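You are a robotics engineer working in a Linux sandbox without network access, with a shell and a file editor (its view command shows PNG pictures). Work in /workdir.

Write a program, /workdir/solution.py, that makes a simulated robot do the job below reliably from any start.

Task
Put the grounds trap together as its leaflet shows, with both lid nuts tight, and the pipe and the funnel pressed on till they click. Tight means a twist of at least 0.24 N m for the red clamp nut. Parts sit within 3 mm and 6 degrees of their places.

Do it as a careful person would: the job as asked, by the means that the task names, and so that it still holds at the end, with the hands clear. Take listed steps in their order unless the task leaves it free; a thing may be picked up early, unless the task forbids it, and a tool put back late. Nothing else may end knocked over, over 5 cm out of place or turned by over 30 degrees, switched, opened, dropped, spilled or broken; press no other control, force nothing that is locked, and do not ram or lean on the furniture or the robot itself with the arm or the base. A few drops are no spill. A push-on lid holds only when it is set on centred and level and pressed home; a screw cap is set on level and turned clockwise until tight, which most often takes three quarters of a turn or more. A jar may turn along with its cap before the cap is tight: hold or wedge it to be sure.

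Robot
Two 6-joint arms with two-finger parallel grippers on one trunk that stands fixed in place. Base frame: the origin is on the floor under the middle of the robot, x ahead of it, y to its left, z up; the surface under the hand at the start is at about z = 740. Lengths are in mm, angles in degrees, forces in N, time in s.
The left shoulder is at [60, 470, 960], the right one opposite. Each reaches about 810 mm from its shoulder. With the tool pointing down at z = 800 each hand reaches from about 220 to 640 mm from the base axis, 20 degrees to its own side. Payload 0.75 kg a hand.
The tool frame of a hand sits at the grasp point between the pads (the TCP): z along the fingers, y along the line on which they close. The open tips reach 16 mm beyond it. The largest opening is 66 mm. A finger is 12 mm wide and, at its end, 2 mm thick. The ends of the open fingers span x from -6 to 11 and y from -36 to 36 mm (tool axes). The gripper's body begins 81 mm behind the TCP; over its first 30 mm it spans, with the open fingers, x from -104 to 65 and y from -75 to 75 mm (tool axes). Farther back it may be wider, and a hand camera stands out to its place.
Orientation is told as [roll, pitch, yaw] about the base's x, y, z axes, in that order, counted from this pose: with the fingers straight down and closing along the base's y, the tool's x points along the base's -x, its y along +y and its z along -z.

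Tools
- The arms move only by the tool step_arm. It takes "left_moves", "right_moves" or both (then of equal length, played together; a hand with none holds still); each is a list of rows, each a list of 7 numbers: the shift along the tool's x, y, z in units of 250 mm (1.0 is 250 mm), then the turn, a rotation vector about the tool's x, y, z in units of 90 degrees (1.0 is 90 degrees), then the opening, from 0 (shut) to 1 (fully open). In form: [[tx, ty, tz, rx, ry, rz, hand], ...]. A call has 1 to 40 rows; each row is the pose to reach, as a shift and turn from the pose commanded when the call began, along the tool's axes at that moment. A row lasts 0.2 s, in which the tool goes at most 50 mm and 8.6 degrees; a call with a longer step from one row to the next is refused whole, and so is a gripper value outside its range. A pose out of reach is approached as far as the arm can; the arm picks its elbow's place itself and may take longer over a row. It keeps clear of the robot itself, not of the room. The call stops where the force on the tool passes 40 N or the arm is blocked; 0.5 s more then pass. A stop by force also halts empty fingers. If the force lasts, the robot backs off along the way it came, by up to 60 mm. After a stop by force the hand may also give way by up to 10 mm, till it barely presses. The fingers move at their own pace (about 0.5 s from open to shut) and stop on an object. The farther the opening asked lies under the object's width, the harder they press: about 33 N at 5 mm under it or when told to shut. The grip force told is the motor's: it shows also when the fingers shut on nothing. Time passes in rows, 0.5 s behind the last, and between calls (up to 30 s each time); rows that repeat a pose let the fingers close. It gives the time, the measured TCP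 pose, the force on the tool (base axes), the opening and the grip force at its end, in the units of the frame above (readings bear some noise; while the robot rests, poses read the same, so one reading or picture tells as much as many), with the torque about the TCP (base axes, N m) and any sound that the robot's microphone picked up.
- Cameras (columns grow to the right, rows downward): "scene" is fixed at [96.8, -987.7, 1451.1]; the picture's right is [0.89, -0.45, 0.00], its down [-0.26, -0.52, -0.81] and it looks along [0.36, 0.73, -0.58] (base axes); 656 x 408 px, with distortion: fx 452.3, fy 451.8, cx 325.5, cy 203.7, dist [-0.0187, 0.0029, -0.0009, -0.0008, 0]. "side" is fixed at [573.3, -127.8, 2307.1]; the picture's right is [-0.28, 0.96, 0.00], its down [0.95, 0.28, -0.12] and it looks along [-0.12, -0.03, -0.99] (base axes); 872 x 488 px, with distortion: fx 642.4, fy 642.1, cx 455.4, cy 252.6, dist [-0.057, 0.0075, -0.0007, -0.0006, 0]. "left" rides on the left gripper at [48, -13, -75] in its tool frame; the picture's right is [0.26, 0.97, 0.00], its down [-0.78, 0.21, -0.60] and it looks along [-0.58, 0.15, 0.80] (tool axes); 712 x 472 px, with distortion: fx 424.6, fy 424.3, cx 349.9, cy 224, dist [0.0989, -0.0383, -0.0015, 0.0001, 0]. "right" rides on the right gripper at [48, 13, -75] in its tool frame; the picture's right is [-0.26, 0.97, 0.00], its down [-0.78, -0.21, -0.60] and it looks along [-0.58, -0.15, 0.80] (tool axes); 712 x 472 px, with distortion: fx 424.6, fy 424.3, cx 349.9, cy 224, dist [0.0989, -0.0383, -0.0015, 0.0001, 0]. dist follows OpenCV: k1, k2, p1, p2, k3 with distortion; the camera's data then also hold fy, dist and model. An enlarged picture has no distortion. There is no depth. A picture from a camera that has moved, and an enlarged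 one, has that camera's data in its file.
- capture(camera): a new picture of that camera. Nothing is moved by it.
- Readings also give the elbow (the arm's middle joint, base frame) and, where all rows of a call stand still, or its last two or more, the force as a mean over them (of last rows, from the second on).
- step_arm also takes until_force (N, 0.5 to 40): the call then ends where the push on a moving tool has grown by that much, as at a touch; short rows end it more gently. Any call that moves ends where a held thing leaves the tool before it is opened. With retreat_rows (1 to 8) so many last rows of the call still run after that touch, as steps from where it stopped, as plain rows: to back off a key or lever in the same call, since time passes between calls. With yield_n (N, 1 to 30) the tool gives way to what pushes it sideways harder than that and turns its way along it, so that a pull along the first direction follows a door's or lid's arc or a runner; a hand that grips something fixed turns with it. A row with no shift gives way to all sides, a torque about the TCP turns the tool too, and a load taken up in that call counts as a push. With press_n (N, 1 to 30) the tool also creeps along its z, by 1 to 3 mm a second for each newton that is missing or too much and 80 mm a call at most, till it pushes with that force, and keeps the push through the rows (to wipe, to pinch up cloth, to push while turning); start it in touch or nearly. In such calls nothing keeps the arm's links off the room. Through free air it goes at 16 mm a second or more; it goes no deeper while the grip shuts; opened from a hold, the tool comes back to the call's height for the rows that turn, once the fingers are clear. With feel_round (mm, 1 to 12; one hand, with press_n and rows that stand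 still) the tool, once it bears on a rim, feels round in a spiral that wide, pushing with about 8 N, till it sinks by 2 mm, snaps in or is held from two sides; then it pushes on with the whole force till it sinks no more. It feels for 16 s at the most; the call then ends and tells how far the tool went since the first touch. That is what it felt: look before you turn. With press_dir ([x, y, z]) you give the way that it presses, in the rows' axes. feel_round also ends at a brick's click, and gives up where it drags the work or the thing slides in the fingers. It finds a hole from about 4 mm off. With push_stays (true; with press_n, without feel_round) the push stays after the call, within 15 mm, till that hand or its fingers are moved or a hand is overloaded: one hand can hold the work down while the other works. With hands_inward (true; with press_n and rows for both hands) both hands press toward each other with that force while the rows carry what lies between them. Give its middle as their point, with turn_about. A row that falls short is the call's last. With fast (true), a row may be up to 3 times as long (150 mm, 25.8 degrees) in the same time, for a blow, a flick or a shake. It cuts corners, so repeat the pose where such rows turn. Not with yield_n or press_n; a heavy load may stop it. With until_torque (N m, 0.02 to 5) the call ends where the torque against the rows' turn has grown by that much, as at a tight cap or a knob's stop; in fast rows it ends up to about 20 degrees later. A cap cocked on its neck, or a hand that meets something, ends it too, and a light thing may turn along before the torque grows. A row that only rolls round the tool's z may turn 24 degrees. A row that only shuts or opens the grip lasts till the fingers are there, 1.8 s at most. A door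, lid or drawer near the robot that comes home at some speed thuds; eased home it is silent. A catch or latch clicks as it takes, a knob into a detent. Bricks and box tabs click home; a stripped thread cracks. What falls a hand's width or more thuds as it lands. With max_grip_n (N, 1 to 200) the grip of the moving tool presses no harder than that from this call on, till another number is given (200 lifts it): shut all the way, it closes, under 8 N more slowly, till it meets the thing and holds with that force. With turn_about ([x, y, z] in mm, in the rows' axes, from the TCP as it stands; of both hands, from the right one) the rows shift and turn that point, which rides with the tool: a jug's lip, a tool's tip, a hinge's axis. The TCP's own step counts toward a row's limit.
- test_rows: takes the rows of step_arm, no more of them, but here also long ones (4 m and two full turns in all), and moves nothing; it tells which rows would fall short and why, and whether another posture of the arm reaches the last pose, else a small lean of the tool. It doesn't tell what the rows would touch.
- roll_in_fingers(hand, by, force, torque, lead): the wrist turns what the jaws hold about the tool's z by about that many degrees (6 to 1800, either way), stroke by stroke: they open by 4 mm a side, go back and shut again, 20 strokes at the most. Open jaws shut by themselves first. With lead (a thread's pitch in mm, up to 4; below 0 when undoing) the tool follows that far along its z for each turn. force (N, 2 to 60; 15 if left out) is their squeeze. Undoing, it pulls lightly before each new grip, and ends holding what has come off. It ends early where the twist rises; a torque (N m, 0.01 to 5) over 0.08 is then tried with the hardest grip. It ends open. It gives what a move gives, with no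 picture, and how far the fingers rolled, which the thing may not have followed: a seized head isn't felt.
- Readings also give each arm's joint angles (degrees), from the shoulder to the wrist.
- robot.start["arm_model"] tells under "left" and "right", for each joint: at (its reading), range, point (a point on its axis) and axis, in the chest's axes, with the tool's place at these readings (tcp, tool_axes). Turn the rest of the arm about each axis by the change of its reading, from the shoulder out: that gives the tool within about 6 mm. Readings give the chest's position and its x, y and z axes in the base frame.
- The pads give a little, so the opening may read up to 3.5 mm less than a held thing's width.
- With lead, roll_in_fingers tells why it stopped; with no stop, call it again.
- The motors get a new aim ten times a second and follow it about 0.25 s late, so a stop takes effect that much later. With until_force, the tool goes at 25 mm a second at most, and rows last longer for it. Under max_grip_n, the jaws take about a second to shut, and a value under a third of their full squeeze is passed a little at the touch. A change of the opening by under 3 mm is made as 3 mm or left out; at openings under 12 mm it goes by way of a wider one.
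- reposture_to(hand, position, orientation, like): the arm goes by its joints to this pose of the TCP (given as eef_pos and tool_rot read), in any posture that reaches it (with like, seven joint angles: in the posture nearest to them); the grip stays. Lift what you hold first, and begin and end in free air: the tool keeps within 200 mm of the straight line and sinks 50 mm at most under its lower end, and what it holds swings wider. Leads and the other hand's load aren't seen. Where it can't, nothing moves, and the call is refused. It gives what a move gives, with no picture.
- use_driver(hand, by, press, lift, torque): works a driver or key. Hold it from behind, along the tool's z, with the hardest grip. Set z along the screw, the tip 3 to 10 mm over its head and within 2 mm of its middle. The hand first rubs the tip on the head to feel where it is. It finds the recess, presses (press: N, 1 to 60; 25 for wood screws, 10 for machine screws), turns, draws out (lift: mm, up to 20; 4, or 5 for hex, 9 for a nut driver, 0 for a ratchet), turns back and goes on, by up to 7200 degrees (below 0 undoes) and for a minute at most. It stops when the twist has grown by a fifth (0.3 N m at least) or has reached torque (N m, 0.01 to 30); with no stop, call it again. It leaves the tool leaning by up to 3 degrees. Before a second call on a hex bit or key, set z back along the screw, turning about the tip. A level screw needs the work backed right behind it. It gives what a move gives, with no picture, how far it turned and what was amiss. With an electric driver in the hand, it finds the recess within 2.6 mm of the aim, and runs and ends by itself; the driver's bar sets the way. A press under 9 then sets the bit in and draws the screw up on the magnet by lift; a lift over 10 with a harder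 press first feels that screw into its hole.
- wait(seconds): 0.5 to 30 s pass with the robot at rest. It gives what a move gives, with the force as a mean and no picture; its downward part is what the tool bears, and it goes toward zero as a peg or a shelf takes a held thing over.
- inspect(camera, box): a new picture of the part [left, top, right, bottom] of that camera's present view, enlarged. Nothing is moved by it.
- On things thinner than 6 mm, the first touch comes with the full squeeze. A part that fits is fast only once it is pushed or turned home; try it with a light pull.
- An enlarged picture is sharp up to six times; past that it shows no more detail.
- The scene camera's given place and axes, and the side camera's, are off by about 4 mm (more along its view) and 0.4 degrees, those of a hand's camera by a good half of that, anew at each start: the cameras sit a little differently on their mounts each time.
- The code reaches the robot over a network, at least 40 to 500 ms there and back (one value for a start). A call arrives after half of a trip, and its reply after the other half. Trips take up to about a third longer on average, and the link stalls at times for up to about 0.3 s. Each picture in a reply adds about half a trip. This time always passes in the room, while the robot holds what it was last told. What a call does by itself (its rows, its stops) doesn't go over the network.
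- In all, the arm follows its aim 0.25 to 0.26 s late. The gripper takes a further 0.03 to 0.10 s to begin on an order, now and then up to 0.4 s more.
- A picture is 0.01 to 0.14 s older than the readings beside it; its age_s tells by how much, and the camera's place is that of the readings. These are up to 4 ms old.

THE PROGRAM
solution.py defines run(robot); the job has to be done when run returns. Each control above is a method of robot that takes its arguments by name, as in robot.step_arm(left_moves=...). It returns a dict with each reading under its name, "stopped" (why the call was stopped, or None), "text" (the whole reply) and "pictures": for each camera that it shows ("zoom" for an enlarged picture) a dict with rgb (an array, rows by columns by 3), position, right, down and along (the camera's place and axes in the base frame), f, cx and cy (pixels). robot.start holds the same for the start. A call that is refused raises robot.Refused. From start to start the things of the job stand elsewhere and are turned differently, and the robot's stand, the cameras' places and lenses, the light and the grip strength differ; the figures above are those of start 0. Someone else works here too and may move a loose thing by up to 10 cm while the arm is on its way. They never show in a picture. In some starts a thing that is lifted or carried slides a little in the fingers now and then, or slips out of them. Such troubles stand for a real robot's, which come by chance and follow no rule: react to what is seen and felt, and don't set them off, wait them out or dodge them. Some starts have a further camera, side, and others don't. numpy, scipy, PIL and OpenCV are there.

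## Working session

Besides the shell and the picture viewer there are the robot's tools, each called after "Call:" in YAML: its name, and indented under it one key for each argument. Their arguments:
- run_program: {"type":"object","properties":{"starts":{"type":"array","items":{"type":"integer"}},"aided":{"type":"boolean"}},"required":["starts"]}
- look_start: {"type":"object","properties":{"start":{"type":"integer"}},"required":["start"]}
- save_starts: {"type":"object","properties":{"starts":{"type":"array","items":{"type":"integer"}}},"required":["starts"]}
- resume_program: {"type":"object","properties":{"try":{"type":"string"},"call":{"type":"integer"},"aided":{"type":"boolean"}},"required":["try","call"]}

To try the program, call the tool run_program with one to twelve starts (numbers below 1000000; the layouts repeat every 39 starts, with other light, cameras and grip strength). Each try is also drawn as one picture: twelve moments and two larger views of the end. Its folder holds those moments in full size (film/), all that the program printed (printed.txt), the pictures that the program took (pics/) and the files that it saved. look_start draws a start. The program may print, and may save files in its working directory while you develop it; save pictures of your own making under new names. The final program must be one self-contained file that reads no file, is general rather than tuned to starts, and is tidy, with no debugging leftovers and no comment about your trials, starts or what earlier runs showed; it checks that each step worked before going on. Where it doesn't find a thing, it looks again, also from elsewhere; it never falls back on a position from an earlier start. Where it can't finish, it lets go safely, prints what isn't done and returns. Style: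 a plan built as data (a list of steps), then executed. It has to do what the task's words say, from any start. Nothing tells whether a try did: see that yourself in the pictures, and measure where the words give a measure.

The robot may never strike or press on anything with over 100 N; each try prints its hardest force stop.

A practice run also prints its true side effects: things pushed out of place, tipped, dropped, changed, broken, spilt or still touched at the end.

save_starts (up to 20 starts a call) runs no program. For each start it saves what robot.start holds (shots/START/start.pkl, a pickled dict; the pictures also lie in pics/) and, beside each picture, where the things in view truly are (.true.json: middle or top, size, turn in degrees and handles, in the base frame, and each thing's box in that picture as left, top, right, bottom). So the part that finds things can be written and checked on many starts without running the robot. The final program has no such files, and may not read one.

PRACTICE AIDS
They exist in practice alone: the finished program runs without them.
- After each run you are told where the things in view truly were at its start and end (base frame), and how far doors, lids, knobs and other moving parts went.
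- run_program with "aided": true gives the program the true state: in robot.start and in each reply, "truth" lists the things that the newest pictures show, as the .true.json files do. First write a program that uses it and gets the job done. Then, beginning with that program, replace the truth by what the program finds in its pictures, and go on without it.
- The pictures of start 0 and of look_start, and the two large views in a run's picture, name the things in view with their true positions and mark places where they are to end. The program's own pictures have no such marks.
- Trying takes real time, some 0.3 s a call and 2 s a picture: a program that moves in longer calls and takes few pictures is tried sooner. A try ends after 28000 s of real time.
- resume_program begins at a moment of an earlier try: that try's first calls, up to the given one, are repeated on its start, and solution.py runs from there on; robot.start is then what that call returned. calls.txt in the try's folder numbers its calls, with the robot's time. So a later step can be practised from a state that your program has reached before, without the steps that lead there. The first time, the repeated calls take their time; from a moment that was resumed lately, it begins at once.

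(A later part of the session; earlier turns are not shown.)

```bash
cd /workdir && cat src/h_cell.py src/i_find.py
```

```text
# ----------------------------------------------------------------------------------------------
# The cell: the parts and where they go, what is in the way, and looking
# ----------------------------------------------------------------------------------------------

FAR = 40.0
BENCH = (-290.0, -800.0), (412.0, 272.0)  # the free part of the bench, seen from the white baffle in its rack


def spins(count):
    return [flat(0, 0, 0, 360 * k / count) for k in range(count)]


def grips_at(height, leans, across=(0,), back=0):
    """Tool poses so far back from a point on a part's axis, leaning about the line of closing, which is turned from y."""
    return [pose(Z * height, rot(Z * yaw) @ rot(Y * lean) @ DOWN) @ pose(-Z * back) for yaw in across for lean in leans]


class Part(Body):
    """A part of the kit.

    seats: its poses in the tank's frame once fitted; entry: how far above that it begins to engage.
    grips: tool poses in its own frame; width: its size between the fingers; turns: the turns that leave it the same.
    stands: the ways it can rest on the table; tint: how much redder and yellower than the table it is, if at all.
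    """

    def __init__(self, beliefs, name, shape, seat=(0, 0, 0), top=0.0, grips=(), turns=1, width=0.0, tint=None):
        super().__init__(beliefs, shape)
        self.name, self.seats, self.entry, self.tint = name, [pose(seat)], top - seat[2], tint
        self.grips, self.turns, self.stands = np.array(grips), np.array(spins(turns)), [pose()]
        self.width, self.opening = width, min(width + 16, OPEN)
        self.low, self.high = shape.bounds()
        self.middle = np.array([0, 0, self.high[2] / 2])
        self.points = thinned(np.vstack([shape.marks[:, :3], self.middle]), 8 + norm(self.high) / 12)
        self.known, self.fitted, self.sure, self.way, self.rooms = False, False, 0.52, self.seats[0], {}

    def rest(self, T, doubt, turn=None):
        """Believe the part to lie at T, give or take so many mm and degrees."""
        lean = 2 if 'baffle' in self.name else 0.2
        self.put(T, [doubt, doubt, 0.3, lean, lean, doubt / 2 if turn is None else turn], pivot=self.middle)
        self.known = True

    def centre(self):
        return apply(self.T, self.middle)

    def corners(self, T=None):
        return apply(self.T if T is None else T, corners_of(self.low, self.high))

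    def layings(self, step):
        """The different poses in which it can rest at the origin, about step degrees apart."""
        poses = []
        for stand in self.stands:
            period = 360 / len(self.turns) if abs(stand[2, 2]) > 0.99 else 360
            poses += [flat(0, 0, 0, yaw) @ stand for yaw in np.arange(0, period, step)]
        return poses


class Ghost:
    """A shape at some pose: a fixture, or a part where it might be."""

    def __init__(self, shape, T):
        self.shape, self.T = shape, T
        self.low, self.high = shape.bounds()

    def refresh(self):
        pass


def fixture(T, xs, ys, zs):
    shape = Shape()
    shape.box(xs, ys, zs)
    return Ghost(shape, T)


def kit(beliefs):
    leans, flip = (0, -10, 10, -20, 20, -30, 30), pose(Z * 70, rot(X * 180))
    pipe_grips = grips_at(56, leans[:3]) + grips_at(42, (-45, 45)) + grips_at(44, (-65, 65, -85, 85), back=6)
    pipe = Part(beliefs, 'standpipe', pipe_shape(), (SPIGOT_X, 0, SPIGOT_FOOT), SPIGOT_TOP,
                pipe_grips + [flip @ grip for grip in pipe_grips], 24, 39)
    pipe.seats.append(pipe.seats[0] @ flip)
    pipe.sure = 0.45
    pipe.stands += [flip, pose((-35, 0, 19.5), rot(Y * 90))]
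    parts = [
        Part(beliefs, 'tank', tank_shape()),
        Part(beliefs, 'lid', lid_shape(), (0, 0, LID_SEAT), STUD_TOP, grips_at(29, leans, (0, 180)), 1, 13),
        Part(beliefs, 'basket', basket_shape(), (BASKET_X, 0, LEDGE), RIM, grips_at(71, leans), 2, 12, (-0.17, 0))]
    for name, tint in (('orange baffle', (0.19, 0.35)), ('white baffle', None)):
        parts.append(Part(beliefs, name, baffle_shape(tint is None), (SLOT_X[name], 0, FLOOR), RIM,
                          grips_at(109, (*leans, -40, 40), (90,)), 2, 12, tint))
        parts[-1].stands = [pose(Z * RACK_FLOOR)]
    parts.append(Part(beliefs, 'funnel', funnel_shape(), (INLET_X, 0, LID_TOP), LID_SEAT + INLET_TOP,
                      grips_at(48, leans[:5]), 24, 56, (-0.17, -0.35)))
    for name, x in (('first nut', -STUD_X), ('second nut', STUD_X)):
        parts.append(Part(beliefs, name, nut_shape(), (x, 0, LID_TOP), STUD_TOP, grips_at(10, (0, -12, 12, -25, 25, -38, 38), back=9), 24, 33, (0.27, 0.16)))
        parts[-1].sure = 0.42
    return {part.name: part for part in parts + [pipe]}


def paced(path, poses, room, stride, turn):
    """A path's joint angles a row apart, with at most so many mm and degrees to a row; slower in little room."""
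    steps = np.linalg.norm([gap(a, b) for a, b in zip(poses, poses[1:])], axis=2) if len(path) > 1 else np.zeros((0, 2))
    rows = np.maximum((steps / (stride, turn)).max(1), np.abs(np.diff(path, axis=0)).max(1) / turn)
    times = np.r_[0, np.cumsum(rows * np.where(room[1:] < FAR, 1.7, 1))]
    count = int(times[-1]) + 3
    speeds = np.minimum(np.minimum(np.arange(count), np.arange(count)[::-1]) * 0.35 + 0.35, 1)
    return list(np.array([np.interp(np.cumsum(speeds) / speeds.sum() * times[-1], times, joint) for joint in path.T]).T)


class Cell:
    """The robot, the parts and the fixtures, as far as they are known."""

    def __init__(self, robot):
        self.robot, self.beliefs = robot, Beliefs()
        self.arms = {name: Arm(robot, name, self.beliefs) for name in ('left', 'right')}
        for arm, other in itertools.permutations(self.arms.values()):
            arm.other = other
        self.parts = kit(self.beliefs)
        self.tank, self.lid, self.bench = self.parts['tank'], self.parts['lid'], None
        self.fixtures = [fixture(np.eye(4), (-300, 176), (-620, 620), (785, 836))]
        self.cameras, self.lenses = {}, {}
        for name, picture in robot.start['pictures'].items():
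            self.lenses[name] = Lens(picture, np.eye(4))
            if name not in self.arms:
                self.cameras[name] = Body(self.beliefs)
                self.cameras[name].put(camera_pose(picture), [4.5] * 3 + [0.4] * 3)

    def known(self):
        parts = [part for part in self.parts.values() if part.known]
        for part in parts:
            part.refresh()
        return parts

    def screens(self):
        """What may hide a part from a camera."""
        return self.known() + self.fixtures[:2]

    def solids(self, *without):
        """What stands in the way, but for parts in a hand."""
        held = [arm.held for arm in self.arms.values()]
        return [body for body in self.known() + self.fixtures if body not in (*without, *held)]

    def set_bench(self, T):
        """Place the bench, the rack that is screwed to it, and the room taken by the leaflet's stand."""
        self.bench = T
        self.fixtures[1:] = [fixture(T, (-62, 62), (-25, 81), (0, 32)), fixture(T, (130, 400), (-760, -220), (0, 200)),
                             fixture(T, (190, 400), (-760, -220), (0, 280))]

    def on_bench(self, points, margin=15):
        """Whether points lie over the free part of the bench."""
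        local = apply(inv(self.bench), points)[..., :2]
        return ((local > np.add(BENCH[0], margin)) & (local < np.subtract(BENCH[1], margin))).all(-1)

    def seat(self, part, seat):
        """A part's pose once it is fitted."""
        base = self.lid if part.name == 'funnel' and self.lid.fitted else self.tank
        base.refresh()
        return base.T @ inv(base.seats[0]) @ seat

    @staticmethod
    def clearance(points, solids, table=True):
        """For each cloud of points, its distance from the solids and the table, up to FAR."""
        room = np.minimum(points[..., 2] - TABLE + 5, FAR) if table else np.full(points.shape[:-1], FAR)
        for body in solids:
            corners = apply(body.T, corners_of(body.low, body.high))
            near = points[..., 2] < corners[:, 2].max() + FAR
            for axis in (0, 1):
                near &= np.abs(points[..., axis] - corners[:, axis].mean()) < np.ptp(corners[:, axis]) / 2 + FAR
            if near.any():
                room[near] = np.minimum(room[near], body.shape.distances(apply(inv(body.T), points[near])))
        return room.min(-1)

    def hand_clearance(self, arm, poses, opening, solids, load=None, table=True):
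        """The clearance of a hand, and of the part in it, at each of the poses."""
        points = arm.hand_points(opening)
        if load:
            points = np.vstack([points, apply(load.value, load.points)])
        return self.clearance(placed(np.reshape(poses, (-1, 4, 4)), points), solids, table)

    def arm_clearance(self, arm, q, other_q=None):
        """The distance between the two arms, with their loads."""
        sides = []
        for one, at in ((arm, q), (arm.other, arm.other.q if other_q is None else other_q)):
            centres, radii = one.balls(at)
            if one.held:
                load = apply(one.tool(at) @ one.held.value, one.held.points[::2])
                centres, radii = np.vstack([centres, load]), np.r_[radii, np.full(len(load), 15)]
            sides.append((centres, radii))
        (a, r), (b, s) = sides
        return float((np.linalg.norm(a[:, None] - b, axis=2) - r[:, None] - s).min())

    def raised(self, arm, q, height):
        """Joint angles with the hand raised to a height, and drawn in as far as that needs."""
        T = arm.tool(q)
        if T[2, 3] >= height:
            return q
        inward = unit((arm.links.shoulder - T[:3, 3]) * (1, 1, 0))
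        options, spare = arm.joints_for([shifted(T, Z * (height - T[2, 3]) + inward * k) for k in range(0, 160, 10)])
        return options[np.argmax(spare > 0)] if spare.max() > 0 else q

    def route(self, arm, goal):
        """A clear way for the joints to goal, or None."""
        solids, opening, best = self.solids(), max(arm.opening, arm.asked), (0.35, None)
        ends = self.hand_clearance(arm, [arm.tool(), arm.tool(goal)], opening, solids, arm.held)
        apart = min(self.arm_clearance(arm, arm.q) - 3, 15)
        for height in (0, 860, 900, 940, 980, 1030, 1080, 1100):
            stops = [arm.q, self.raised(arm, arm.q, height), self.raised(arm, goal, height), goal]
            if height == 1100:
                stops[2:2] = [np.r_[q[0], arm.parked[1:5], q[5]] for q in stops[1:3]]
            path = [goal]
            for a, b in reversed(list(zip(stops, stops[1:]))):
                count = int(np.ceil(max(np.abs(b - a)[:3].sum() / 4.5, np.abs(b - a).sum() / 8)))
                path = list(np.linspace(a, b, count, endpoint=False)) + path
            poses = np.array([arm.tool(q) for q in path])
            fars = np.linalg.norm(poses[:, None, :3, 3] - poses[[0, -1], :3, 3], axis=2)
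            needed = np.minimum((ends - 0.2 * np.abs(ends) + np.maximum(fars - 50, 0) / 4).min(1), 28)
            room = self.hand_clearance(arm, poses, opening, solids, arm.held)
            share = 1 - ((needed - room) / np.maximum(needed, 3)).max()
            if share > best[0] and all(self.arm_clearance(arm, q) > apart for q in path[1:]):
                best = share, paced(np.array(path), poses, room, *(36, 7) if arm.held else (50, 17))
                if share >= 1:
                    break
        return best[1]

    def travel(self, arm, goal, room=90):
        """Take an arm to joint angles by a clear way; the other arm makes room if it has to."""
        if goal is not arm.parked and self.arm_clearance(arm, goal) < room:
            self.park(arm.other)
        arm.resync()
        path = self.route(arm, goal)
        if path is None and goal is not arm.parked:
            self.park(arm.other)
            path = self.route(arm, goal)
        if path is None:
            raise Trouble(f'no clear way for the {arm.name} arm')
        stopped = arm.follow(path, fast=not arm.held)
        if stopped:
            raise Trouble(f'the {arm.name} arm was stopped: {stopped}')

    def park(self, arm):
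        if np.abs(arm.q - arm.parked).max() > 5:
            self.travel(arm, arm.parked)

    def locator(self, camera):
        arm = self.arms.get(camera)
        return partial(arm.locate_camera, arm.q) if arm else self.cameras[camera].locate

    def picture(self, camera, around):
        """A new picture, enlarged about some points if that is worth it."""
        lens, share = self.lenses[camera], 1.0
        lens.T, size = self.locator(camera)()[0], np.array([lens.width, lens.height])
        if around is not None:
            pixels = np.clip(lens.project(around), 0, size)
            share = max((np.ptp(pixels, axis=0) / size).max() * 1.1, 1 / 6)
        if share < 0.8:
            corner = np.clip((pixels.min(0) + pixels.max(0) - share * size) / 2, 0, (1 - share) * size)
            box = [int(edge) for edge in (*corner, *(corner + share * size))]
            picture = self.robot.inspect(camera=camera, box=box)['pictures']['zoom']
        else:
            picture = self.robot.capture(camera=camera)['pictures'][camera]
        if camera in self.arms:
            self.arms[camera].read_picture(picture)
        return picture

    def views(self, cameras, around=None):
        """New views from the cameras, with the robot blanked out."""
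        pictures = {camera: self.picture(camera, around) for camera in cameras}
        return [self.blanked(View(picture, self.locator(camera)), camera) for camera, picture in pictures.items()]

    def blanked(self, view, camera):
        for arm in self.arms.values():
            T, J = arm.locate()
            G = self.beliefs.relative(J, view.locate()[1], T[:3, 3])[:3]
            doubt, scale = np.sqrt(np.trace(G @ self.beliefs.P @ G.T)), view.f[0] / norm(T[:3, 3] - view.eye())
            for hull in finger_hulls(arm.opening) + body_hulls(arm.side) * (arm.name != camera):
                view.blank(apply(T, hull), 2 + (doubt + 0.4) * scale)
            if arm.name != camera:
                centres, radii = arm.balls(arm.q)
                for k in (*range(5), *range(6, 11)):
                    corners = np.vstack([np.eye(3), -np.eye(3)]) * radii[k]
                    view.blank(np.vstack([centres[k] + corners, centres[k + 1] + corners]), doubt * scale)
        return view

    def look(self, cameras, parts, around=None):
        """Correct the beliefs by new pictures; gives the parts that were found."""
        return {part for _, part in self.beliefs.observe(self.views(cameras, around), parts, self.screens())}

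    def vantages(self, arm, target, distances, elevations):
        """Joint angles at which the arm's camera faces a target, with room all round."""
        poses = []
        for azimuth, elevation, distance in itertools.product(range(0, 360, 15), elevations, distances):
            facing = rot(Z * azimuth) @ rot(X * (-90 - elevation))
            poses.append(pose(target - distance * facing[:, 2], facing @ rot(X * -8)) @ inv(arm.mount))
        options, spare = arm.joints_for(poses)
        poses, options = np.array(poses)[spare > 10], options[spare > 10]
        return options[self.hand_clearance(arm, poses, arm.opening, self.solids()) > 30] if len(poses) else options

    def sights(self, arm, options, parts):
        """How good a view of all the parts the arm's camera has from each set of joint angles."""
        lens, other, screens, merits = self.lenses[arm.name], arm.other, self.screens(), []
        centres, radii = other.balls(other.q)
        hand = apply(other.tool(), other.hand_points(other.opening)[::3])
        centres, radii = np.vstack([centres[:12], hand]), np.r_[radii[:12], np.full(len(hand), 12)]
        for q in options:
            lens.T, seen = arm.tool(q) @ arm.mount, 1.0
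            for part in parts:
                trace, balls = Trace(lens, part, screens), centres - lens.eye()
                rays = unit(apply(part.T, trace.points) - lens.eye())
                hidden = ((balls ** 2).sum(1) - (rays @ balls.T) ** 2 < radii ** 2).any(1)
                seen *= trace.lengths[~hidden].sum() ** (1 / len(parts))
            merits.append(seen / np.sqrt(max(norm(lens.eye() - parts[0].centre()), 300)))
        return np.array(merits)

    def watch(self, arm, parts, keep_from=(), anew=False):
        """Bring an arm's camera to a good view of parts, clear of where the other arm is to go."""
        self.known()
        target, arm.asked = parts[0].centre(), OPEN
        options = self.vantages(arm, target, (300, 380, 460), (30, 45, 60))
        options = [q for q in options if np.abs(q - arm.q).max() > 20] if anew else [arm.q, *options]
        options = [q for q in options if all(self.arm_clearance(arm, q, at) > 30 for at in (None, *keep_from))]
        merits = self.sights(arm, options, parts) * [1 - np.abs(q - arm.q).max() / 800 for q in options]
        for k in np.argsort(merits)[::-1][:8]:
            if options[k] is arm.q:
                return arm.grip(OPEN) if arm.opening < OPEN - 3 else None
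            if self.route(arm, options[k]):
                return self.travel(arm, options[k], room=0)
        self.park(arm)


# ----------------------------------------------------------------------------------------------
# Finding parts whose place isn't known
# ----------------------------------------------------------------------------------------------

class Levelled(View):
    """A view redrawn as a plan of the level at some height: what lies there keeps its shape anywhere."""

    CORNER, SIZE, GRID = np.array([140.0, -800.0]), (340, 780), 2.0

    def __init__(self, view, height):
        self.level = height
        grid = np.stack(np.meshgrid(*map(np.arange, self.SIZE)), -1) * self.GRID + self.CORNER
        pixels = view.project(np.dstack([grid, np.full(grid.shape[:2], height)]))
        rgb = cv2.remap(cv2.GaussianBlur(view.rgb, (0, 0), 0.6), pixels.astype(np.float32), None, cv2.INTER_LINEAR)
        super().__init__({'rgb': rgb, 'f': 250, 'cx': 0, 'cy': 0}, lambda: (view.T, None))
        self.free, self.grain = view.shows(pixels).astype(np.uint8), view.grain

    def project(self, points):
        rays = points - self.eye()
        return ((self.eye() + rays * (self.level - self.eye()[2]) / rays[..., 2:])[..., :2] - self.CORNER) / self.GRID

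    def shows(self, pixels):
        return np.ones(pixels.shape[:-1], bool)

    def patches(self, tint, least):
        """The middles of the patches of a colour that cover at least so many square mm."""
        seen = self.tones[self.free > 0]
        colour = self.tones[..., 1:] - np.median(seen[seen[:, 0] >= np.median(seen[:, 0])], axis=0)[1:]
        along = colour @ unit(np.array(tint))
        mask = (along > 0.45 * norm(tint)) & (along > 0.93 * np.linalg.norm(colour, axis=2)) & (self.free > 0)
        mask = cv2.morphologyEx(mask.astype(np.uint8), cv2.MORPH_CLOSE, np.ones((5, 5), np.uint8))
        _, _, stats, middles = cv2.connectedComponentsWithStats(mask)
        return middles[1:][stats[1:, cv2.CC_STAT_AREA] * self.GRID ** 2 > least] * self.GRID + self.CORNER

    def squares(self, size):
        """The middles of the squares of a grid that the view reaches into."""
        places = np.argwhere(self.free)[::20, ::-1] * self.GRID + self.CORNER
        return np.unique(np.rint(places / size), axis=0) * size


def may_lie(cell, part, T):
    """Whether there is room for a part at T."""
    points = apply(T, (part.points + 9 * part.middle * (0, 0, 1)) * (0.8, 0.8, 0.1))
    others = [other for other in cell.solids(part) if other not in cell.fixtures[1:3]]
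    return cell.clearance(points, others, table=False) > 0 and (cell.bench is None or cell.on_bench(points, -45).all())


def sightings(cell, view, part, count=4):
    """Poses on the table in which the edges of a part agree best with a view."""
    radius = norm(part.high[:2])
    plan = Levelled(view, TABLE + np.median(part.points[:, 2]) if radius > 50 else TABLE + 20)
    if plan.free.sum() < 500:
        return []
    blur = 2 + int(radius > 50)
    places = plan.squares(150) if part.tint is None else plan.patches(part.tint, radius ** 2 / 3)
    span, found = int((80 if part.tint is None else 0.6 * radius) / blur / plan.GRID) + 1, []
    for place, laying in itertools.product(places, part.layings(min(700 / radius, 15))):
        T = shifted(laying, (*place, TABLE))
        trace = Trace(plan, Ghost(part.shape, T))
        some = slice(None, None, len(trace.points) // 120 + 1)
        score = plan.sweep(trace.pixels[some], trace.normals[some], trace.lengths[some], span, blur)
        v, u = np.unravel_index(score.argmax(), score.shape)
        found.append((score[v, u], shifted(T, np.array([u - span, v - span, 0]) * blur * plan.GRID)))
    poses = []
    for _, T in sorted(found, key=lambda entry: -entry[0])[:150]:
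        fresh = all(norm(apply(T, part.middle) - apply(other, part.middle)) > 12 or abs(T[:3, 2] @ other[:3, 2]) < 0.8
                    for other in poses)
        if len(poses) < count and fresh and may_lie(cell, part, T):
            poses.append(T)
    return poses


def try_poses(cell, view, part, poses, doubt):
    """Believe in that one of the poses which a view bears out best, if any does; gives its lead over the next."""
    beliefs, results = cell.beliefs, []
    start = beliefs.save()
    for T in poses:
        part.rest(T, doubt, 4)
        match = beliefs.lock(view, part, cell.screens())
        seen = Trace(view, part, cell.screens()).seen
        dbg('  try', part.name, T[:2, 3], '%.0f' % yaw_of(T), 'match %.2f seen %.0f' % (match, seen))
        if match > part.sure and seen > 4 * norm(part.high[:2]) and may_lie(cell, part, part.T):
            results.append(((match - part.sure + 0.02) * seen, beliefs.save()))
        beliefs.restore(start)
    results.sort(key=lambda entry: -entry[0])
    part.known = bool(results)
    if results:
        beliefs.restore(results[0][1])
    part.refresh()
    view.refresh()
    return results[0][0] - max([0] + [merit for merit, _ in results[1:]]) if results else 0


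def spot(cell, camera, view, part, doubt):
    """Look for a part in a view, and make sure of it in an enlarged one; of a white part, from elsewhere."""
    if not try_poses(cell, view, part, sightings(cell, view, part), doubt):
        return
    half_turn = [part.T @ flat(0, 0, 0, 180)] if len(part.turns) == 1 else []
    if not half_turn:
        if part.tint is None:
            arm = min(cell.arms.values(), key=lambda arm: norm(arm.links.shoulder - part.centre()))
            cell.park(arm.other)
            cell.watch(arm, [part], anew=True)
            camera = arm.name
        view, = cell.views([camera], part.corners())
    part.known = try_poses(cell, view, part, [part.T] + half_turn, doubt) > (12 if half_turn else 5)


def stations(cell, near):
    """Cameras to search with, one after the other; hand cameras are brought over a part of the bench."""
    targets = [(440, 60), (420, 400), (420, -300), (270, 170), (270, -90), (290, 450), (600, 300), (580, -80), (330, -520)]
    targets = [np.array([x, y, TABLE]) for x, y in targets]
    if near is not None:
        targets = [near] + sorted(targets, key=lambda target: norm(target - near))
    for turn, elevations in enumerate(((75, 85), (50, 60))):
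        for target in targets:
            for arm in sorted(cell.arms.values(), key=lambda arm: norm(arm.links.shoulder - target) * (1 - 2 * turn)):
                options = [] if arm.held else cell.vantages(arm, target, (400, 440), elevations)
                options = [q for q in options if arm.tool(q)[2, 3] > TABLE + 220]
                if options:
                    cell.park(arm.other)
                    cell.travel(arm, min(options, key=lambda q: norm((q - arm.parked) * (1, 1, 1, 1, 1, 0.3))))
                    yield arm.name
                    break
        for arm in cell.arms.values():
            cell.park(arm)
        yield from cell.cameras


def find_rack(cell, camera):
    """The white baffle stands in the rack next to the orange one; the two give the bench's frame."""
    orange, white = cell.parts['orange baffle'], cell.parts['white baffle']
    beside = [flat(*apply(orange.T, X * side * RACK_PITCH)[:2], orange.T[2, 3], yaw_of(orange.T)) for side in (-1, 1)]
    view, = cell.views([camera], np.vstack([white.corners(T) for T in beside]))
    white.known = try_poses(cell, view, white, beside, 3) > 20
    if white.known:
        across = orange.T[:3, 0] * np.sign((orange.centre() - white.centre()) @ orange.T[:3, 0])
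        cell.set_bench(flat(*white.T[:2, 3], TABLE, np.degrees(np.arctan2(-across[0], across[1]))))


def search(cell, parts, near=None, doubt=8):
    """Look from one place after the other till all the parts are found."""
    for part in parts:
        part.known = False
    for camera in stations(cell, near):
        view, = cell.views([camera])
        for part in parts:
            if not part.known and part.name != 'white baffle':
                spot(cell, camera, view, part, doubt)
            elif not part.known and cell.parts['orange baffle'].known:
                find_rack(cell, camera)
        if all(part.known for part in parts):
            return
    raise Trouble('could not find the ' + ', the '.join(part.name for part in parts if not part.known))
```

```bash
cd /workdir && cat src/j_hand.py src/k_tank.py
```

```text
# ----------------------------------------------------------------------------------------------
# Picking and placing; a hold is an arm with one of a part's grips, and costs say how awkward it is
# ----------------------------------------------------------------------------------------------

STANDOFF, LIFT, MARGIN, REGRIP = 65.0, 40.0, 18.0, 8.0


def backed(T, distance):
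    """A tool pose, or many, drawn back along the fingers."""
    return T @ pose(-Z * distance)


def reach_costs(arm, poses, lift):
    """How awkward each tool pose is to reach, to back off from and to lift from; infinite where it can't be."""
    costs, upright = np.full(poses.shape[:-2], np.inf), poses[..., 2, 2] < -0.38
    some = poses[upright]
    spare = arm.joints_for(np.array([some, backed(some, STANDOFF), pose(Z * lift) @ some]))[1].min(0)
    lean = np.degrees(np.arccos(np.minimum(-some[:, 2, 2], 1)))
    costs[upright] = np.where(spare > 0, lean / 10 + 8 / (1 + np.abs(spare) / 8), np.inf)
    return costs


def room_costs(cell, arm, opening, poses, solids):
    """How cramped the hand is at each tool pose, and on its way there."""
    room = np.min([cell.hand_clearance(arm, backed(poses, back), opening, solids, table=False) for back in (0, 30)], axis=0)
    room = room.reshape(poses.shape[:-2])
    lowest = poses[..., 2, 3] + (poses[..., 2, :3] @ arm.hand_points(opening).T).min(-1)
    return np.where((room < 2) | (lowest < TABLE - 2), np.inf, 40 / np.maximum(room, 2) + np.maximum(TABLE + 3 - lowest, 0))


def tool_costs(cell, arm, opening, poses, lift, solids):
    costs = reach_costs(arm, poses, lift)
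    good = np.isfinite(costs)
    if good.any():
        costs[good] += room_costs(cell, arm, opening, poses[good], solids)
    return costs


def grip_costs(cell, part, T, lift=LIFT, solids=None):
    """The cost of each arm, grip and turn for a part at pose T."""
    poses = T @ part.turns[None] @ part.grips[:, None]
    solids = cell.solids(part) if solids is None else solids
    return np.array([tool_costs(cell, arm, part.opening, poses, lift, solids) for arm in cell.arms.values()])


def rough_costs(cell, part, poses, lift=LIFT, seat=None):
    """The cost of each hold for a part at each of many poses, by reach and by the room at a seat in the tank."""
    holds, costs = part.turns[None, ::len(part.turns) // 12 or 1] @ part.grips[:, None], []
    for arm in cell.arms.values():
        room = np.zeros(holds.shape[:2])
        if seat is not None:
            key = arm.name, seat.tobytes()
            if key not in part.rooms:
                part.rooms[key] = room_costs(cell, arm, part.opening, cell.tank.T @ seat @ holds, [cell.tank])
            room = for_fitting(part, part.rooms[key].T).T
        each, good = np.full((len(poses), *room.shape), np.inf), np.isfinite(room)
        each[:, good] = reach_costs(arm, np.array(poses)[:, None] @ holds[good], lift) + room[good]
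        costs.append(each.min(2))
    return np.stack(costs, 1)


def fitting_costs(cell, part, tanks):
    """The cost of each hold for fitting a part, with the tank at each of many poses."""
    return np.min([rough_costs(cell, part, tanks @ seat, part.entry + 25, seat) for seat in part.seats], axis=0)


def for_fitting(part, costs):
    """A nut can only be turned in a grip along its axis."""
    if 'nut' in part.name:
        costs[..., 1:] = np.inf
    return costs


def seat_costs(cell, part):
    """The cost of each hold for fitting a part."""
    costs = [grip_costs(cell, part, cell.seat(part, seat), part.entry + 15).min(2) for seat in part.seats]
    return for_fitting(part, np.min(costs, axis=0))


def take(cell, part, onward):
    """Pick a part up so that it can go on; onward holds the later cost of each hold. Tells whether that worked."""
    part.refresh()
    costs = grip_costs(cell, part, part.T) + onward[..., None]
    if np.isinf(costs.min()):
        raise Trouble(f'no way to grip the {part.name}')
    side, grip, turn = np.unravel_index(costs.argmin(), costs.shape)
    arm, hold = list(cell.arms.values())[side], part.turns[turn] @ part.grips[grip]
    planned, edge_on = part.T @ hold, 'baffle' in part.name
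    arm.asked = OPEN
    if edge_on:
        cell.park(arm.other)
        cell.watch(arm, [part])
    else:
        cell.travel(arm, arm.joints_for(backed(planned, STANDOFF))[0])
    if not part.holder:
        cell.beliefs.loosen(part, [2, 2, 0, 0, 0, 1])
    if part not in cell.look([arm.name], [part], part.corners() if edge_on else None):
        raise Missing(part)
    grasp = part.T @ hold
    if norm(gap(planned, grasp)[0]) > 15:
        return False
    if edge_on:
        cell.travel(arm, arm.joints_for(backed(grasp, STANDOFF))[0])
    arm.asked = part.opening
    arm.move(backed(grasp, 32), tolerance=2.5)
    arm.move(grasp, step=8, tolerance=1.2)
    arm.grip(0)
    dbg('grasp', part.name, arm.name, grip, turn, 'miss', np.r_[gap(grasp, arm.tool())], 'open', arm.opening, 'cost %.1f' % costs.min())
    if abs(arm.opening + 1 - part.width) > 4:
        arm.grip(part.opening)
        arm.move(backed(grasp, STANDOFF))
        raise Missing(part)
    off = inv(arm.tool()) @ grasp
    in_hand = pose(off[:3, 3] * (1, 0, 1), rot(Y * rotvec(off)[1])) @ inv(part.grips[grip])
    rise = LIFT + (part.entry if part.holder else 0)
    part.put(in_hand, [0.8, 0.4, 0.8, 0.6, 1.2, 0.6], holder=arm, pivot=part.grips[grip][:3, 3])
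    arm.held = part
    arm.move(shifted(arm.tool(), Z * rise), step=8)
    return True


def draw_back(arm, distance=STANDOFF):
    arm.follow(arm.path_to(backed(arm.tool(), distance), 8), free=False)
    arm.resync()


def release(arm):
    arm.ease()
    arm.held.refresh()
    arm.grip(arm.held.opening)
    arm.held = None


def put_down(cell, arm, T):
    """Set the part in a hand down on the table, at T or a turn of it."""
    part = arm.held
    poses = T @ part.turns @ inv(part.value)
    goal = poses[tool_costs(cell, arm, part.opening, poses, LIFT, cell.solids()).argmin()]
    cell.travel(arm, arm.joints_for(shifted(goal, Z * LIFT))[0])
    arm.move(shifted(goal, Z * 10), step=10, tolerance=2.5)
    touched = arm.feel(shifted(goal, -Z * 2), 1.5, 8)
    dbg('put down', touched, np.r_[gap(goal, arm.tool())], 'F', arm.force)
    placed = goal @ part.value
    release(arm)
    part.rest(shifted(placed, (part.T - placed)[:3, 3] * (1, 1, 0)), 2)
    draw_back(arm)


def room_for_tank(poses, points):
    """The distance of each point from the tank, as a filled box with its lugs, at each of the poses."""
    x, y = np.abs((points[:, :2] - poses[:, None, :2, 3]) @ poses[:, :2, :2]).transpose(2, 0, 1)
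    return np.minimum(*(np.hypot(np.maximum(x - length, 0), np.maximum(y - width, 0)) for length, width in ((140, 85), (172, 18))))


def free_spots(cell, part, way):
    """Poses in which a part could rest on the table, and whether each is also clear of a way of the tank."""
    step = 25 if norm(part.high) < 60 else 35
    places = np.array([(x, y, TABLE) for x in range(225, 640, step) for y in range(-640, 720, step)], float)
    layings = part.layings(45 if part.high[0] < 100 else 20)
    spots = np.array([shifted(laying, place) for place in places[cell.on_bench(places)] for laying in layings])
    spots = spots[cell.on_bench(placed(spots, part.points), 12).all(1)]
    spots = spots[cell.clearance(placed(spots, part.points), cell.solids(part), table=False) > 20]
    clear = np.ones(len(spots), bool)
    for T in way:
        room = room_for_tank(T[None], placed(spots[clear], part.points).reshape(-1, 3))
        clear[clear] = room.reshape(-1, len(part.points)).min(1) > MARGIN + 6
    return spots, clear


def regripped(goal, costs):
    """What each hold costs on to goal, if the part may be set down and gripped anew at spots with these costs."""
    for _ in range(3 * bool(len(costs))):
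        goal = np.minimum(goal, (costs + (costs + goal).min((1, 2), keepdims=True)).min(0) + REGRIP)
    return goal


def stopover(cell, part, now, goal, way=()):
    """The spot on the table that is next on the best way from the holds of now to those of goal, and its costs.

    If the tank is to slide along a way, the part has to rest once where it is clear of that.
    """
    slid = [Ghost(cell.tank.shape, T) for T in way[-1:]]
    spots, clear = free_spots(cell, part, way)
    far = np.linalg.norm(spots[:, :3, 3] - part.T[:3, 3], axis=1)[:, None, None] / 200
    costs, checked = rough_costs(cell, part, spots) + 3.5, set()
    for _ in range(200 if clear.any() else 0):
        rest = (costs + regripped(goal, costs[clear])).min((1, 2))
        aside = (costs + rest[:, None, None])[clear].min(0) + REGRIP
        rest = np.where(clear, rest, (costs + regripped(aside, costs)).min((1, 2)))
        totals = (now + costs + far).min((1, 2)) + rest
        best = totals.argmin()
        if np.isinf(totals[best]):
            break
        if best in checked:
            return spots[best], costs[best]
        costs[best] = grip_costs(cell, part, spots[best], solids=cell.solids(part) + slid * int(clear[best])).min(2)
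        checked.add(best)
    return None


def pair_nuts(cell, tank):
    """Give each nut the stud on its own side, with the tank at a pose."""
    one, other = cell.parts['first nut'], cell.parts['second nut']
    sides = (one.centre() - other.centre())[1] * (tank @ (one.seats[0] - other.seats[0]))[1, 3]
    if sides < 0 and not one.holder and not other.holder:
        one.seats, other.seats = other.seats, one.seats


def holder_of(cell, part):
    return next((arm for arm in cell.arms.values() if arm.held is part), None)


def move_on(cell, part, goal, way=()):
    """Take a part to its next stopover; tells whether there is one."""
    stop = stopover(cell, part, grip_costs(cell, part, part.T).min(2), goal, way)
    dbg('stopover', part.name, part.centre(), stop and (apply(stop[0], part.middle), stop[0][:3, 2]))
    if stop and take(cell, part, stop[1]):
        put_down(cell, holder_of(cell, part), stop[0])
    return bool(stop)


def fetch(cell, part):
    """Get a part into a hand that can fit it, setting it down on the way as often as that takes."""
    for _ in range(9):
        part.refresh()
        goal = seat_costs(cell, part)
        if np.isfinite(grip_costs(cell, part, part.T).min(2) + goal).any():
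            if take(cell, part, goal):
                return holder_of(cell, part)
        elif not move_on(cell, part, goal):
            break
    raise Trouble(f'the {part.name} cannot be brought into a good grip')


# ----------------------------------------------------------------------------------------------
# Sliding the tank to where the hands reach all its seats; it is too heavy to lift
# ----------------------------------------------------------------------------------------------

SLIDE_FORCE, SLIDE_RADIUS, WALL_GRIP, STROKE = 11.0, 119.0, 112.0, 3.0
WALLS = ([((x, side * 84, WALL_GRIP), 0) for side in (-1, 1) for x in (-105, -75, -45, 17, 80, 105)]
         + [((side * 139, y, WALL_GRIP), 90) for side in (-1, 1) for y in (-42, 42)])


def loose_parts(cell):
    return [part for part in cell.known() if part is not cell.tank and not part.holder and 'baffle' not in part.name]


def passable(cell, poses):
    """Whether the tank stays on the bench, off the robot's stand and the rack, and short of the leaflet."""
    stays = cell.fixtures[:2] + [part for part in cell.known() if 'baffle' in part.name and not part.holder]
    outlines = [apply(body.T, corners_of(body.low, body.high)[[0, 2, 6, 4, 0]]) for body in stays]
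    points = np.vstack([np.linspace(a, b, int(norm(a - b) / 22) + 2) for line in outlines for a, b in zip(line, line[1:])])
    poses = np.concatenate([cell.tank.T[None], poses])
    feet = placed(poses, corners_of((-140, -85, 0), (140, 85, 0))[::2])
    depths = apply(inv(cell.bench), feet)[..., 0]
    near, far = depths.min(1), depths.max(1)
    good = (near > min(near[0] - 1, BENCH[0][0])) & (far < max(far[0] + 5, 125)) & cell.on_bench(feet, -40).all(1)
    good[0] = True
    room = room_for_tank(poses[good], points[(points[:, 0] > 170) & (np.abs(points[:, 1]) < 600)]).min(1)
    good[good] = room >= min(room[0] - 1, 14)
    return good[1:]


def in_the_way(cell, poses):
    """How much there is to be moved aside for the tank at each of the poses."""
    return sum((room_for_tank(poses, apply(part.T, part.points)).min(1) < MARGIN) * (3 + (norm(part.high) / 40) ** 2)
               for part in loose_parts(cell)) + np.zeros(len(poses))


def job_costs(cell, poses):
    """How hard the rest of the job is with the tank at each of the poses."""
    costs, left = np.zeros(len(poses)), [part for part in cell.known() if part is not cell.tank and not part.fitted]
    for part in sorted(left, key=lambda part: ('baffle' not in part.name, len(part.turns))):
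        live = np.isfinite(costs)
        now = np.minimum(rough_costs(cell, part, [part.T])[0], np.inf if 'baffle' in part.name else REGRIP + norm(part.high) / 3)
        costs[live] += (now + fitting_costs(cell, part, poses[live])).min((1, 2))
    costs[np.isfinite(costs)] += in_the_way(cell, poses[np.isfinite(costs)])
    return costs


class Chart:
    """The cost of the job with the tank at the poses of a grid on the bench: if it stays there, and at best."""

    FIRST, STEPS, SHAPE = np.array([-230, -520, 0]), np.array([15, 20, 10]), (28, 30, 36)

    def __init__(self, cell):
        self.bench, places = cell.bench, self.FIRST + np.indices(self.SHAPE).reshape(3, -1).T * self.STEPS
        poses = np.array(spins(self.SHAPE[2]) * (self.SHAPE[0] * self.SHAPE[1]))
        poses[:, :2, 3] = places[:, :2]
        poses = cell.bench @ poses
        free, stay, toll = passable(cell, poses), np.full(len(poses), np.inf), np.full(len(poses), np.inf)
        stay[free], toll[free] = job_costs(cell, poses[free]), 0.4 + in_the_way(cell, poses[free]) / 15
        self.poses, self.stay, toll = poses.reshape(*self.SHAPE, 4, 4), stay.reshape(self.SHAPE), toll.reshape(self.SHAPE)
        self.moves = np.indices((3, 3, 3)).reshape(3, -1).T - 1
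        self.best, before = self.stay, None
        while not np.array_equal(self.best, before):
            before, padded = self.best, np.pad(self.best, ((1, 1), (1, 1), (0, 0)), constant_values=np.inf)
            for move in self.moves[self.moves.any(1)]:
                self.best = np.minimum(self.best, np.roll(padded, move, (0, 1, 2))[1:-1, 1:-1] + toll * norm(move))

    def _index(self, T):
        local = inv(self.bench) @ T
        return (np.r_[local[:2, 3], yaw_of(local) % 360] - self.FIRST) / self.STEPS

    def prospects(self, poses):
        """The best that can be had from each pose."""
        index, known = np.array([self._index(T) for T in poses]).T, np.isfinite(self.best)
        weight, total = (map_coordinates(layer, index, order=1, mode='grid-wrap')
                         for layer in (known.astype(float), np.where(known, self.best, 0)))
        return np.where(weight > 0.02, total / np.maximum(weight, 0.02) + 1 - weight, np.inf)

    def way_on(self, T):
        """The poses by which the tank would best go on from T."""
        index, way = np.rint(self._index(T)).astype(int), []
        while not way or self.best[tuple(index)] < self.stay[tuple(index)]:
            near = (index + self.moves) % self.SHAPE
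            index = near[self.best[tuple(near.T)].argmin()]
            way.append(self.poses[tuple(index)])
        return way


def strokes(cell, chart):
    """Pulls and pushes on the walls, best first: the cost after each, the point, the wall's turn, the force, the way."""
    here, options = cell.tank.T, []
    for (point, yaw), side, angle in itertools.product(WALLS, (-90, 90), range(-45, 46, 15)):
        force = rot(Z * (yaw + side + angle))[:, 0]
        spin = np.cross(point, force)[2] / SLIDE_RADIUS ** 2
        share = 5 / norm(force + spin * np.cross(Z, point))
        way = np.array(list(itertools.accumulate([here] + [flat(*force * share, np.degrees(spin * share))] * 30, np.matmul)))
        clear = int(np.cumprod(passable(cell, way)).sum())
        options += [(abs(angle) / 90, point, yaw, force, way[:count]) for count in range(4, clear + 1, 3)]
    ends = np.array([option[-1][-1] for option in options] + [here])
    costs = np.minimum(job_costs(cell, ends), chart.prospects(ends) + STROKE)
    return sorted([(cost + slant, *rest) for cost, (slant, *rest) in zip(costs, options)], key=lambda option: option[0])


def next_stroke(cell, chart, worst):
    """The best stroke that a hand can make, unless it leaves worst to do: the arm, its grip, the force, the way."""
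    for cost, point, yaw, force, way in strokes(cell, chart):
        if cost >= worst:
            break
        grips = pose(point) @ np.array(grips_at(0, (0, -15, 15, -28, 28), (yaw, yaw + 180)))
        costs = [tool_costs(cell, arm, 24, way[0] @ grips, LIFT, cell.solids()) + reach_costs(arm, way[-1] @ grips, LIFT)
                 for arm in cell.arms.values()]
        side, grip = np.unravel_index(np.argmin(costs), np.shape(costs))
        arm = list(cell.arms.values())[side]
        if costs[side][grip] < 30 and room_costs(cell, arm, 24, way[::3] @ grips[grip], cell.solids(cell.tank)).max() < 5:
            return arm, grips[grip], force, way
    return None


def clear_way(cell, way):
    """Move the parts that lie in the tank's way, or couldn't be fitted from where they are once it has gone it."""
    for part in sorted(loose_parts(cell), key=lambda part: -norm(part.high)) * 5:
        goal, slid = fitting_costs(cell, part, way[-1:])[0], Ghost(cell.tank.shape, way[-1])
        later = grip_costs(cell, part, part.T, solids=cell.solids(part, cell.tank) + [slid]).min(2)
        if room_for_tank(way, apply(part.T, part.points)).min() < MARGIN or (later + goal).min() > 35:
            move_on(cell, part, goal, way)


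def slide(cell, arm, grip, force, way):
    """Grip a wall, draw the tank along a way, and see where it has got to."""
    tank = cell.tank
    cell.park(arm.other)
    arm.asked = OPEN
    cell.travel(arm, arm.joints_for(backed(tank.T @ grip, STANDOFF))[0])
    if tank not in cell.look([arm.name], [tank]):
        raise Missing(tank)
    way = tank.T @ inv(way[0]) @ way
    arm.asked = 24
    arm.move(backed(way[0] @ grip, 38), tolerance=2.5)
    arm.move(way[0] @ grip, step=8, tolerance=2.5)
    arm.grip(0)
    ramp = np.minimum(np.arange(1, len(way) + 1) / 3, 1)
    arm.follow(arm.joints_for(way @ grip)[0], free=False, forces=way[:, :3, :3] @ force * SLIDE_FORCE * ramp[:, None])
    dbg('slid', arm.name, grip[:3, 3], force, len(way), 'miss', np.r_[gap(way[-1] @ grip, arm.tool())], 'F', arm.force, arm.opening)
    arm.ease()
    arm.grip(24)
    tank.rest(shifted(way[-1], gap(way[-1] @ grip, arm.tool())[0] * (1, 1, 0)), 5 + len(way) / 4, 2 + len(way) / 6)
    draw_back(arm)
    cell.watch(arm, [tank])
    if tank not in cell.look([arm.name], [tank]):
        raise Missing(tank)


def bring_tank(cell):
    for count in range(10):
        cell.known()
        pair_nuts(cell, cell.tank.T)
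        chart, cost = Chart(cell), job_costs(cell, cell.tank.T[None])[0]
        stroke = next_stroke(cell, chart, cost - STROKE - count)
        dbg('chart', cell.tank.T[:2, 3], '%.0f stay %.1f best %.1f' % (yaw_of(cell.tank.T), cost, chart.prospects([cell.tank.T])[0]),
            'goal', chart.way_on(cell.tank.T)[-1][:2, 3], '%.0f' % yaw_of(chart.way_on(cell.tank.T)[-1]), stroke and (stroke[-1][-1][:2, 3], '%.0f' % yaw_of(stroke[-1][-1])))
        if stroke is None:
            break
        way = stroke[-1]
        if job_costs(cell, way[-1:])[0] > chart.prospects(way[-1:])[0] + STROKE:
            way = np.array([*way, *chart.way_on(way[-1])])
        pair_nuts(cell, way[-1])
        clear_way(cell, way)
        for part in loose_parts(cell):
            if room_for_tank(stroke[-1], apply(part.T, part.points)).min() < 5:
                raise Trouble(f'the {part.name} lies in the way of the tank')
        slide(cell, *stroke)
    if np.isinf(job_costs(cell, cell.tank.T[None])[0]):
        raise Trouble('the tank cannot be brought within reach')
```

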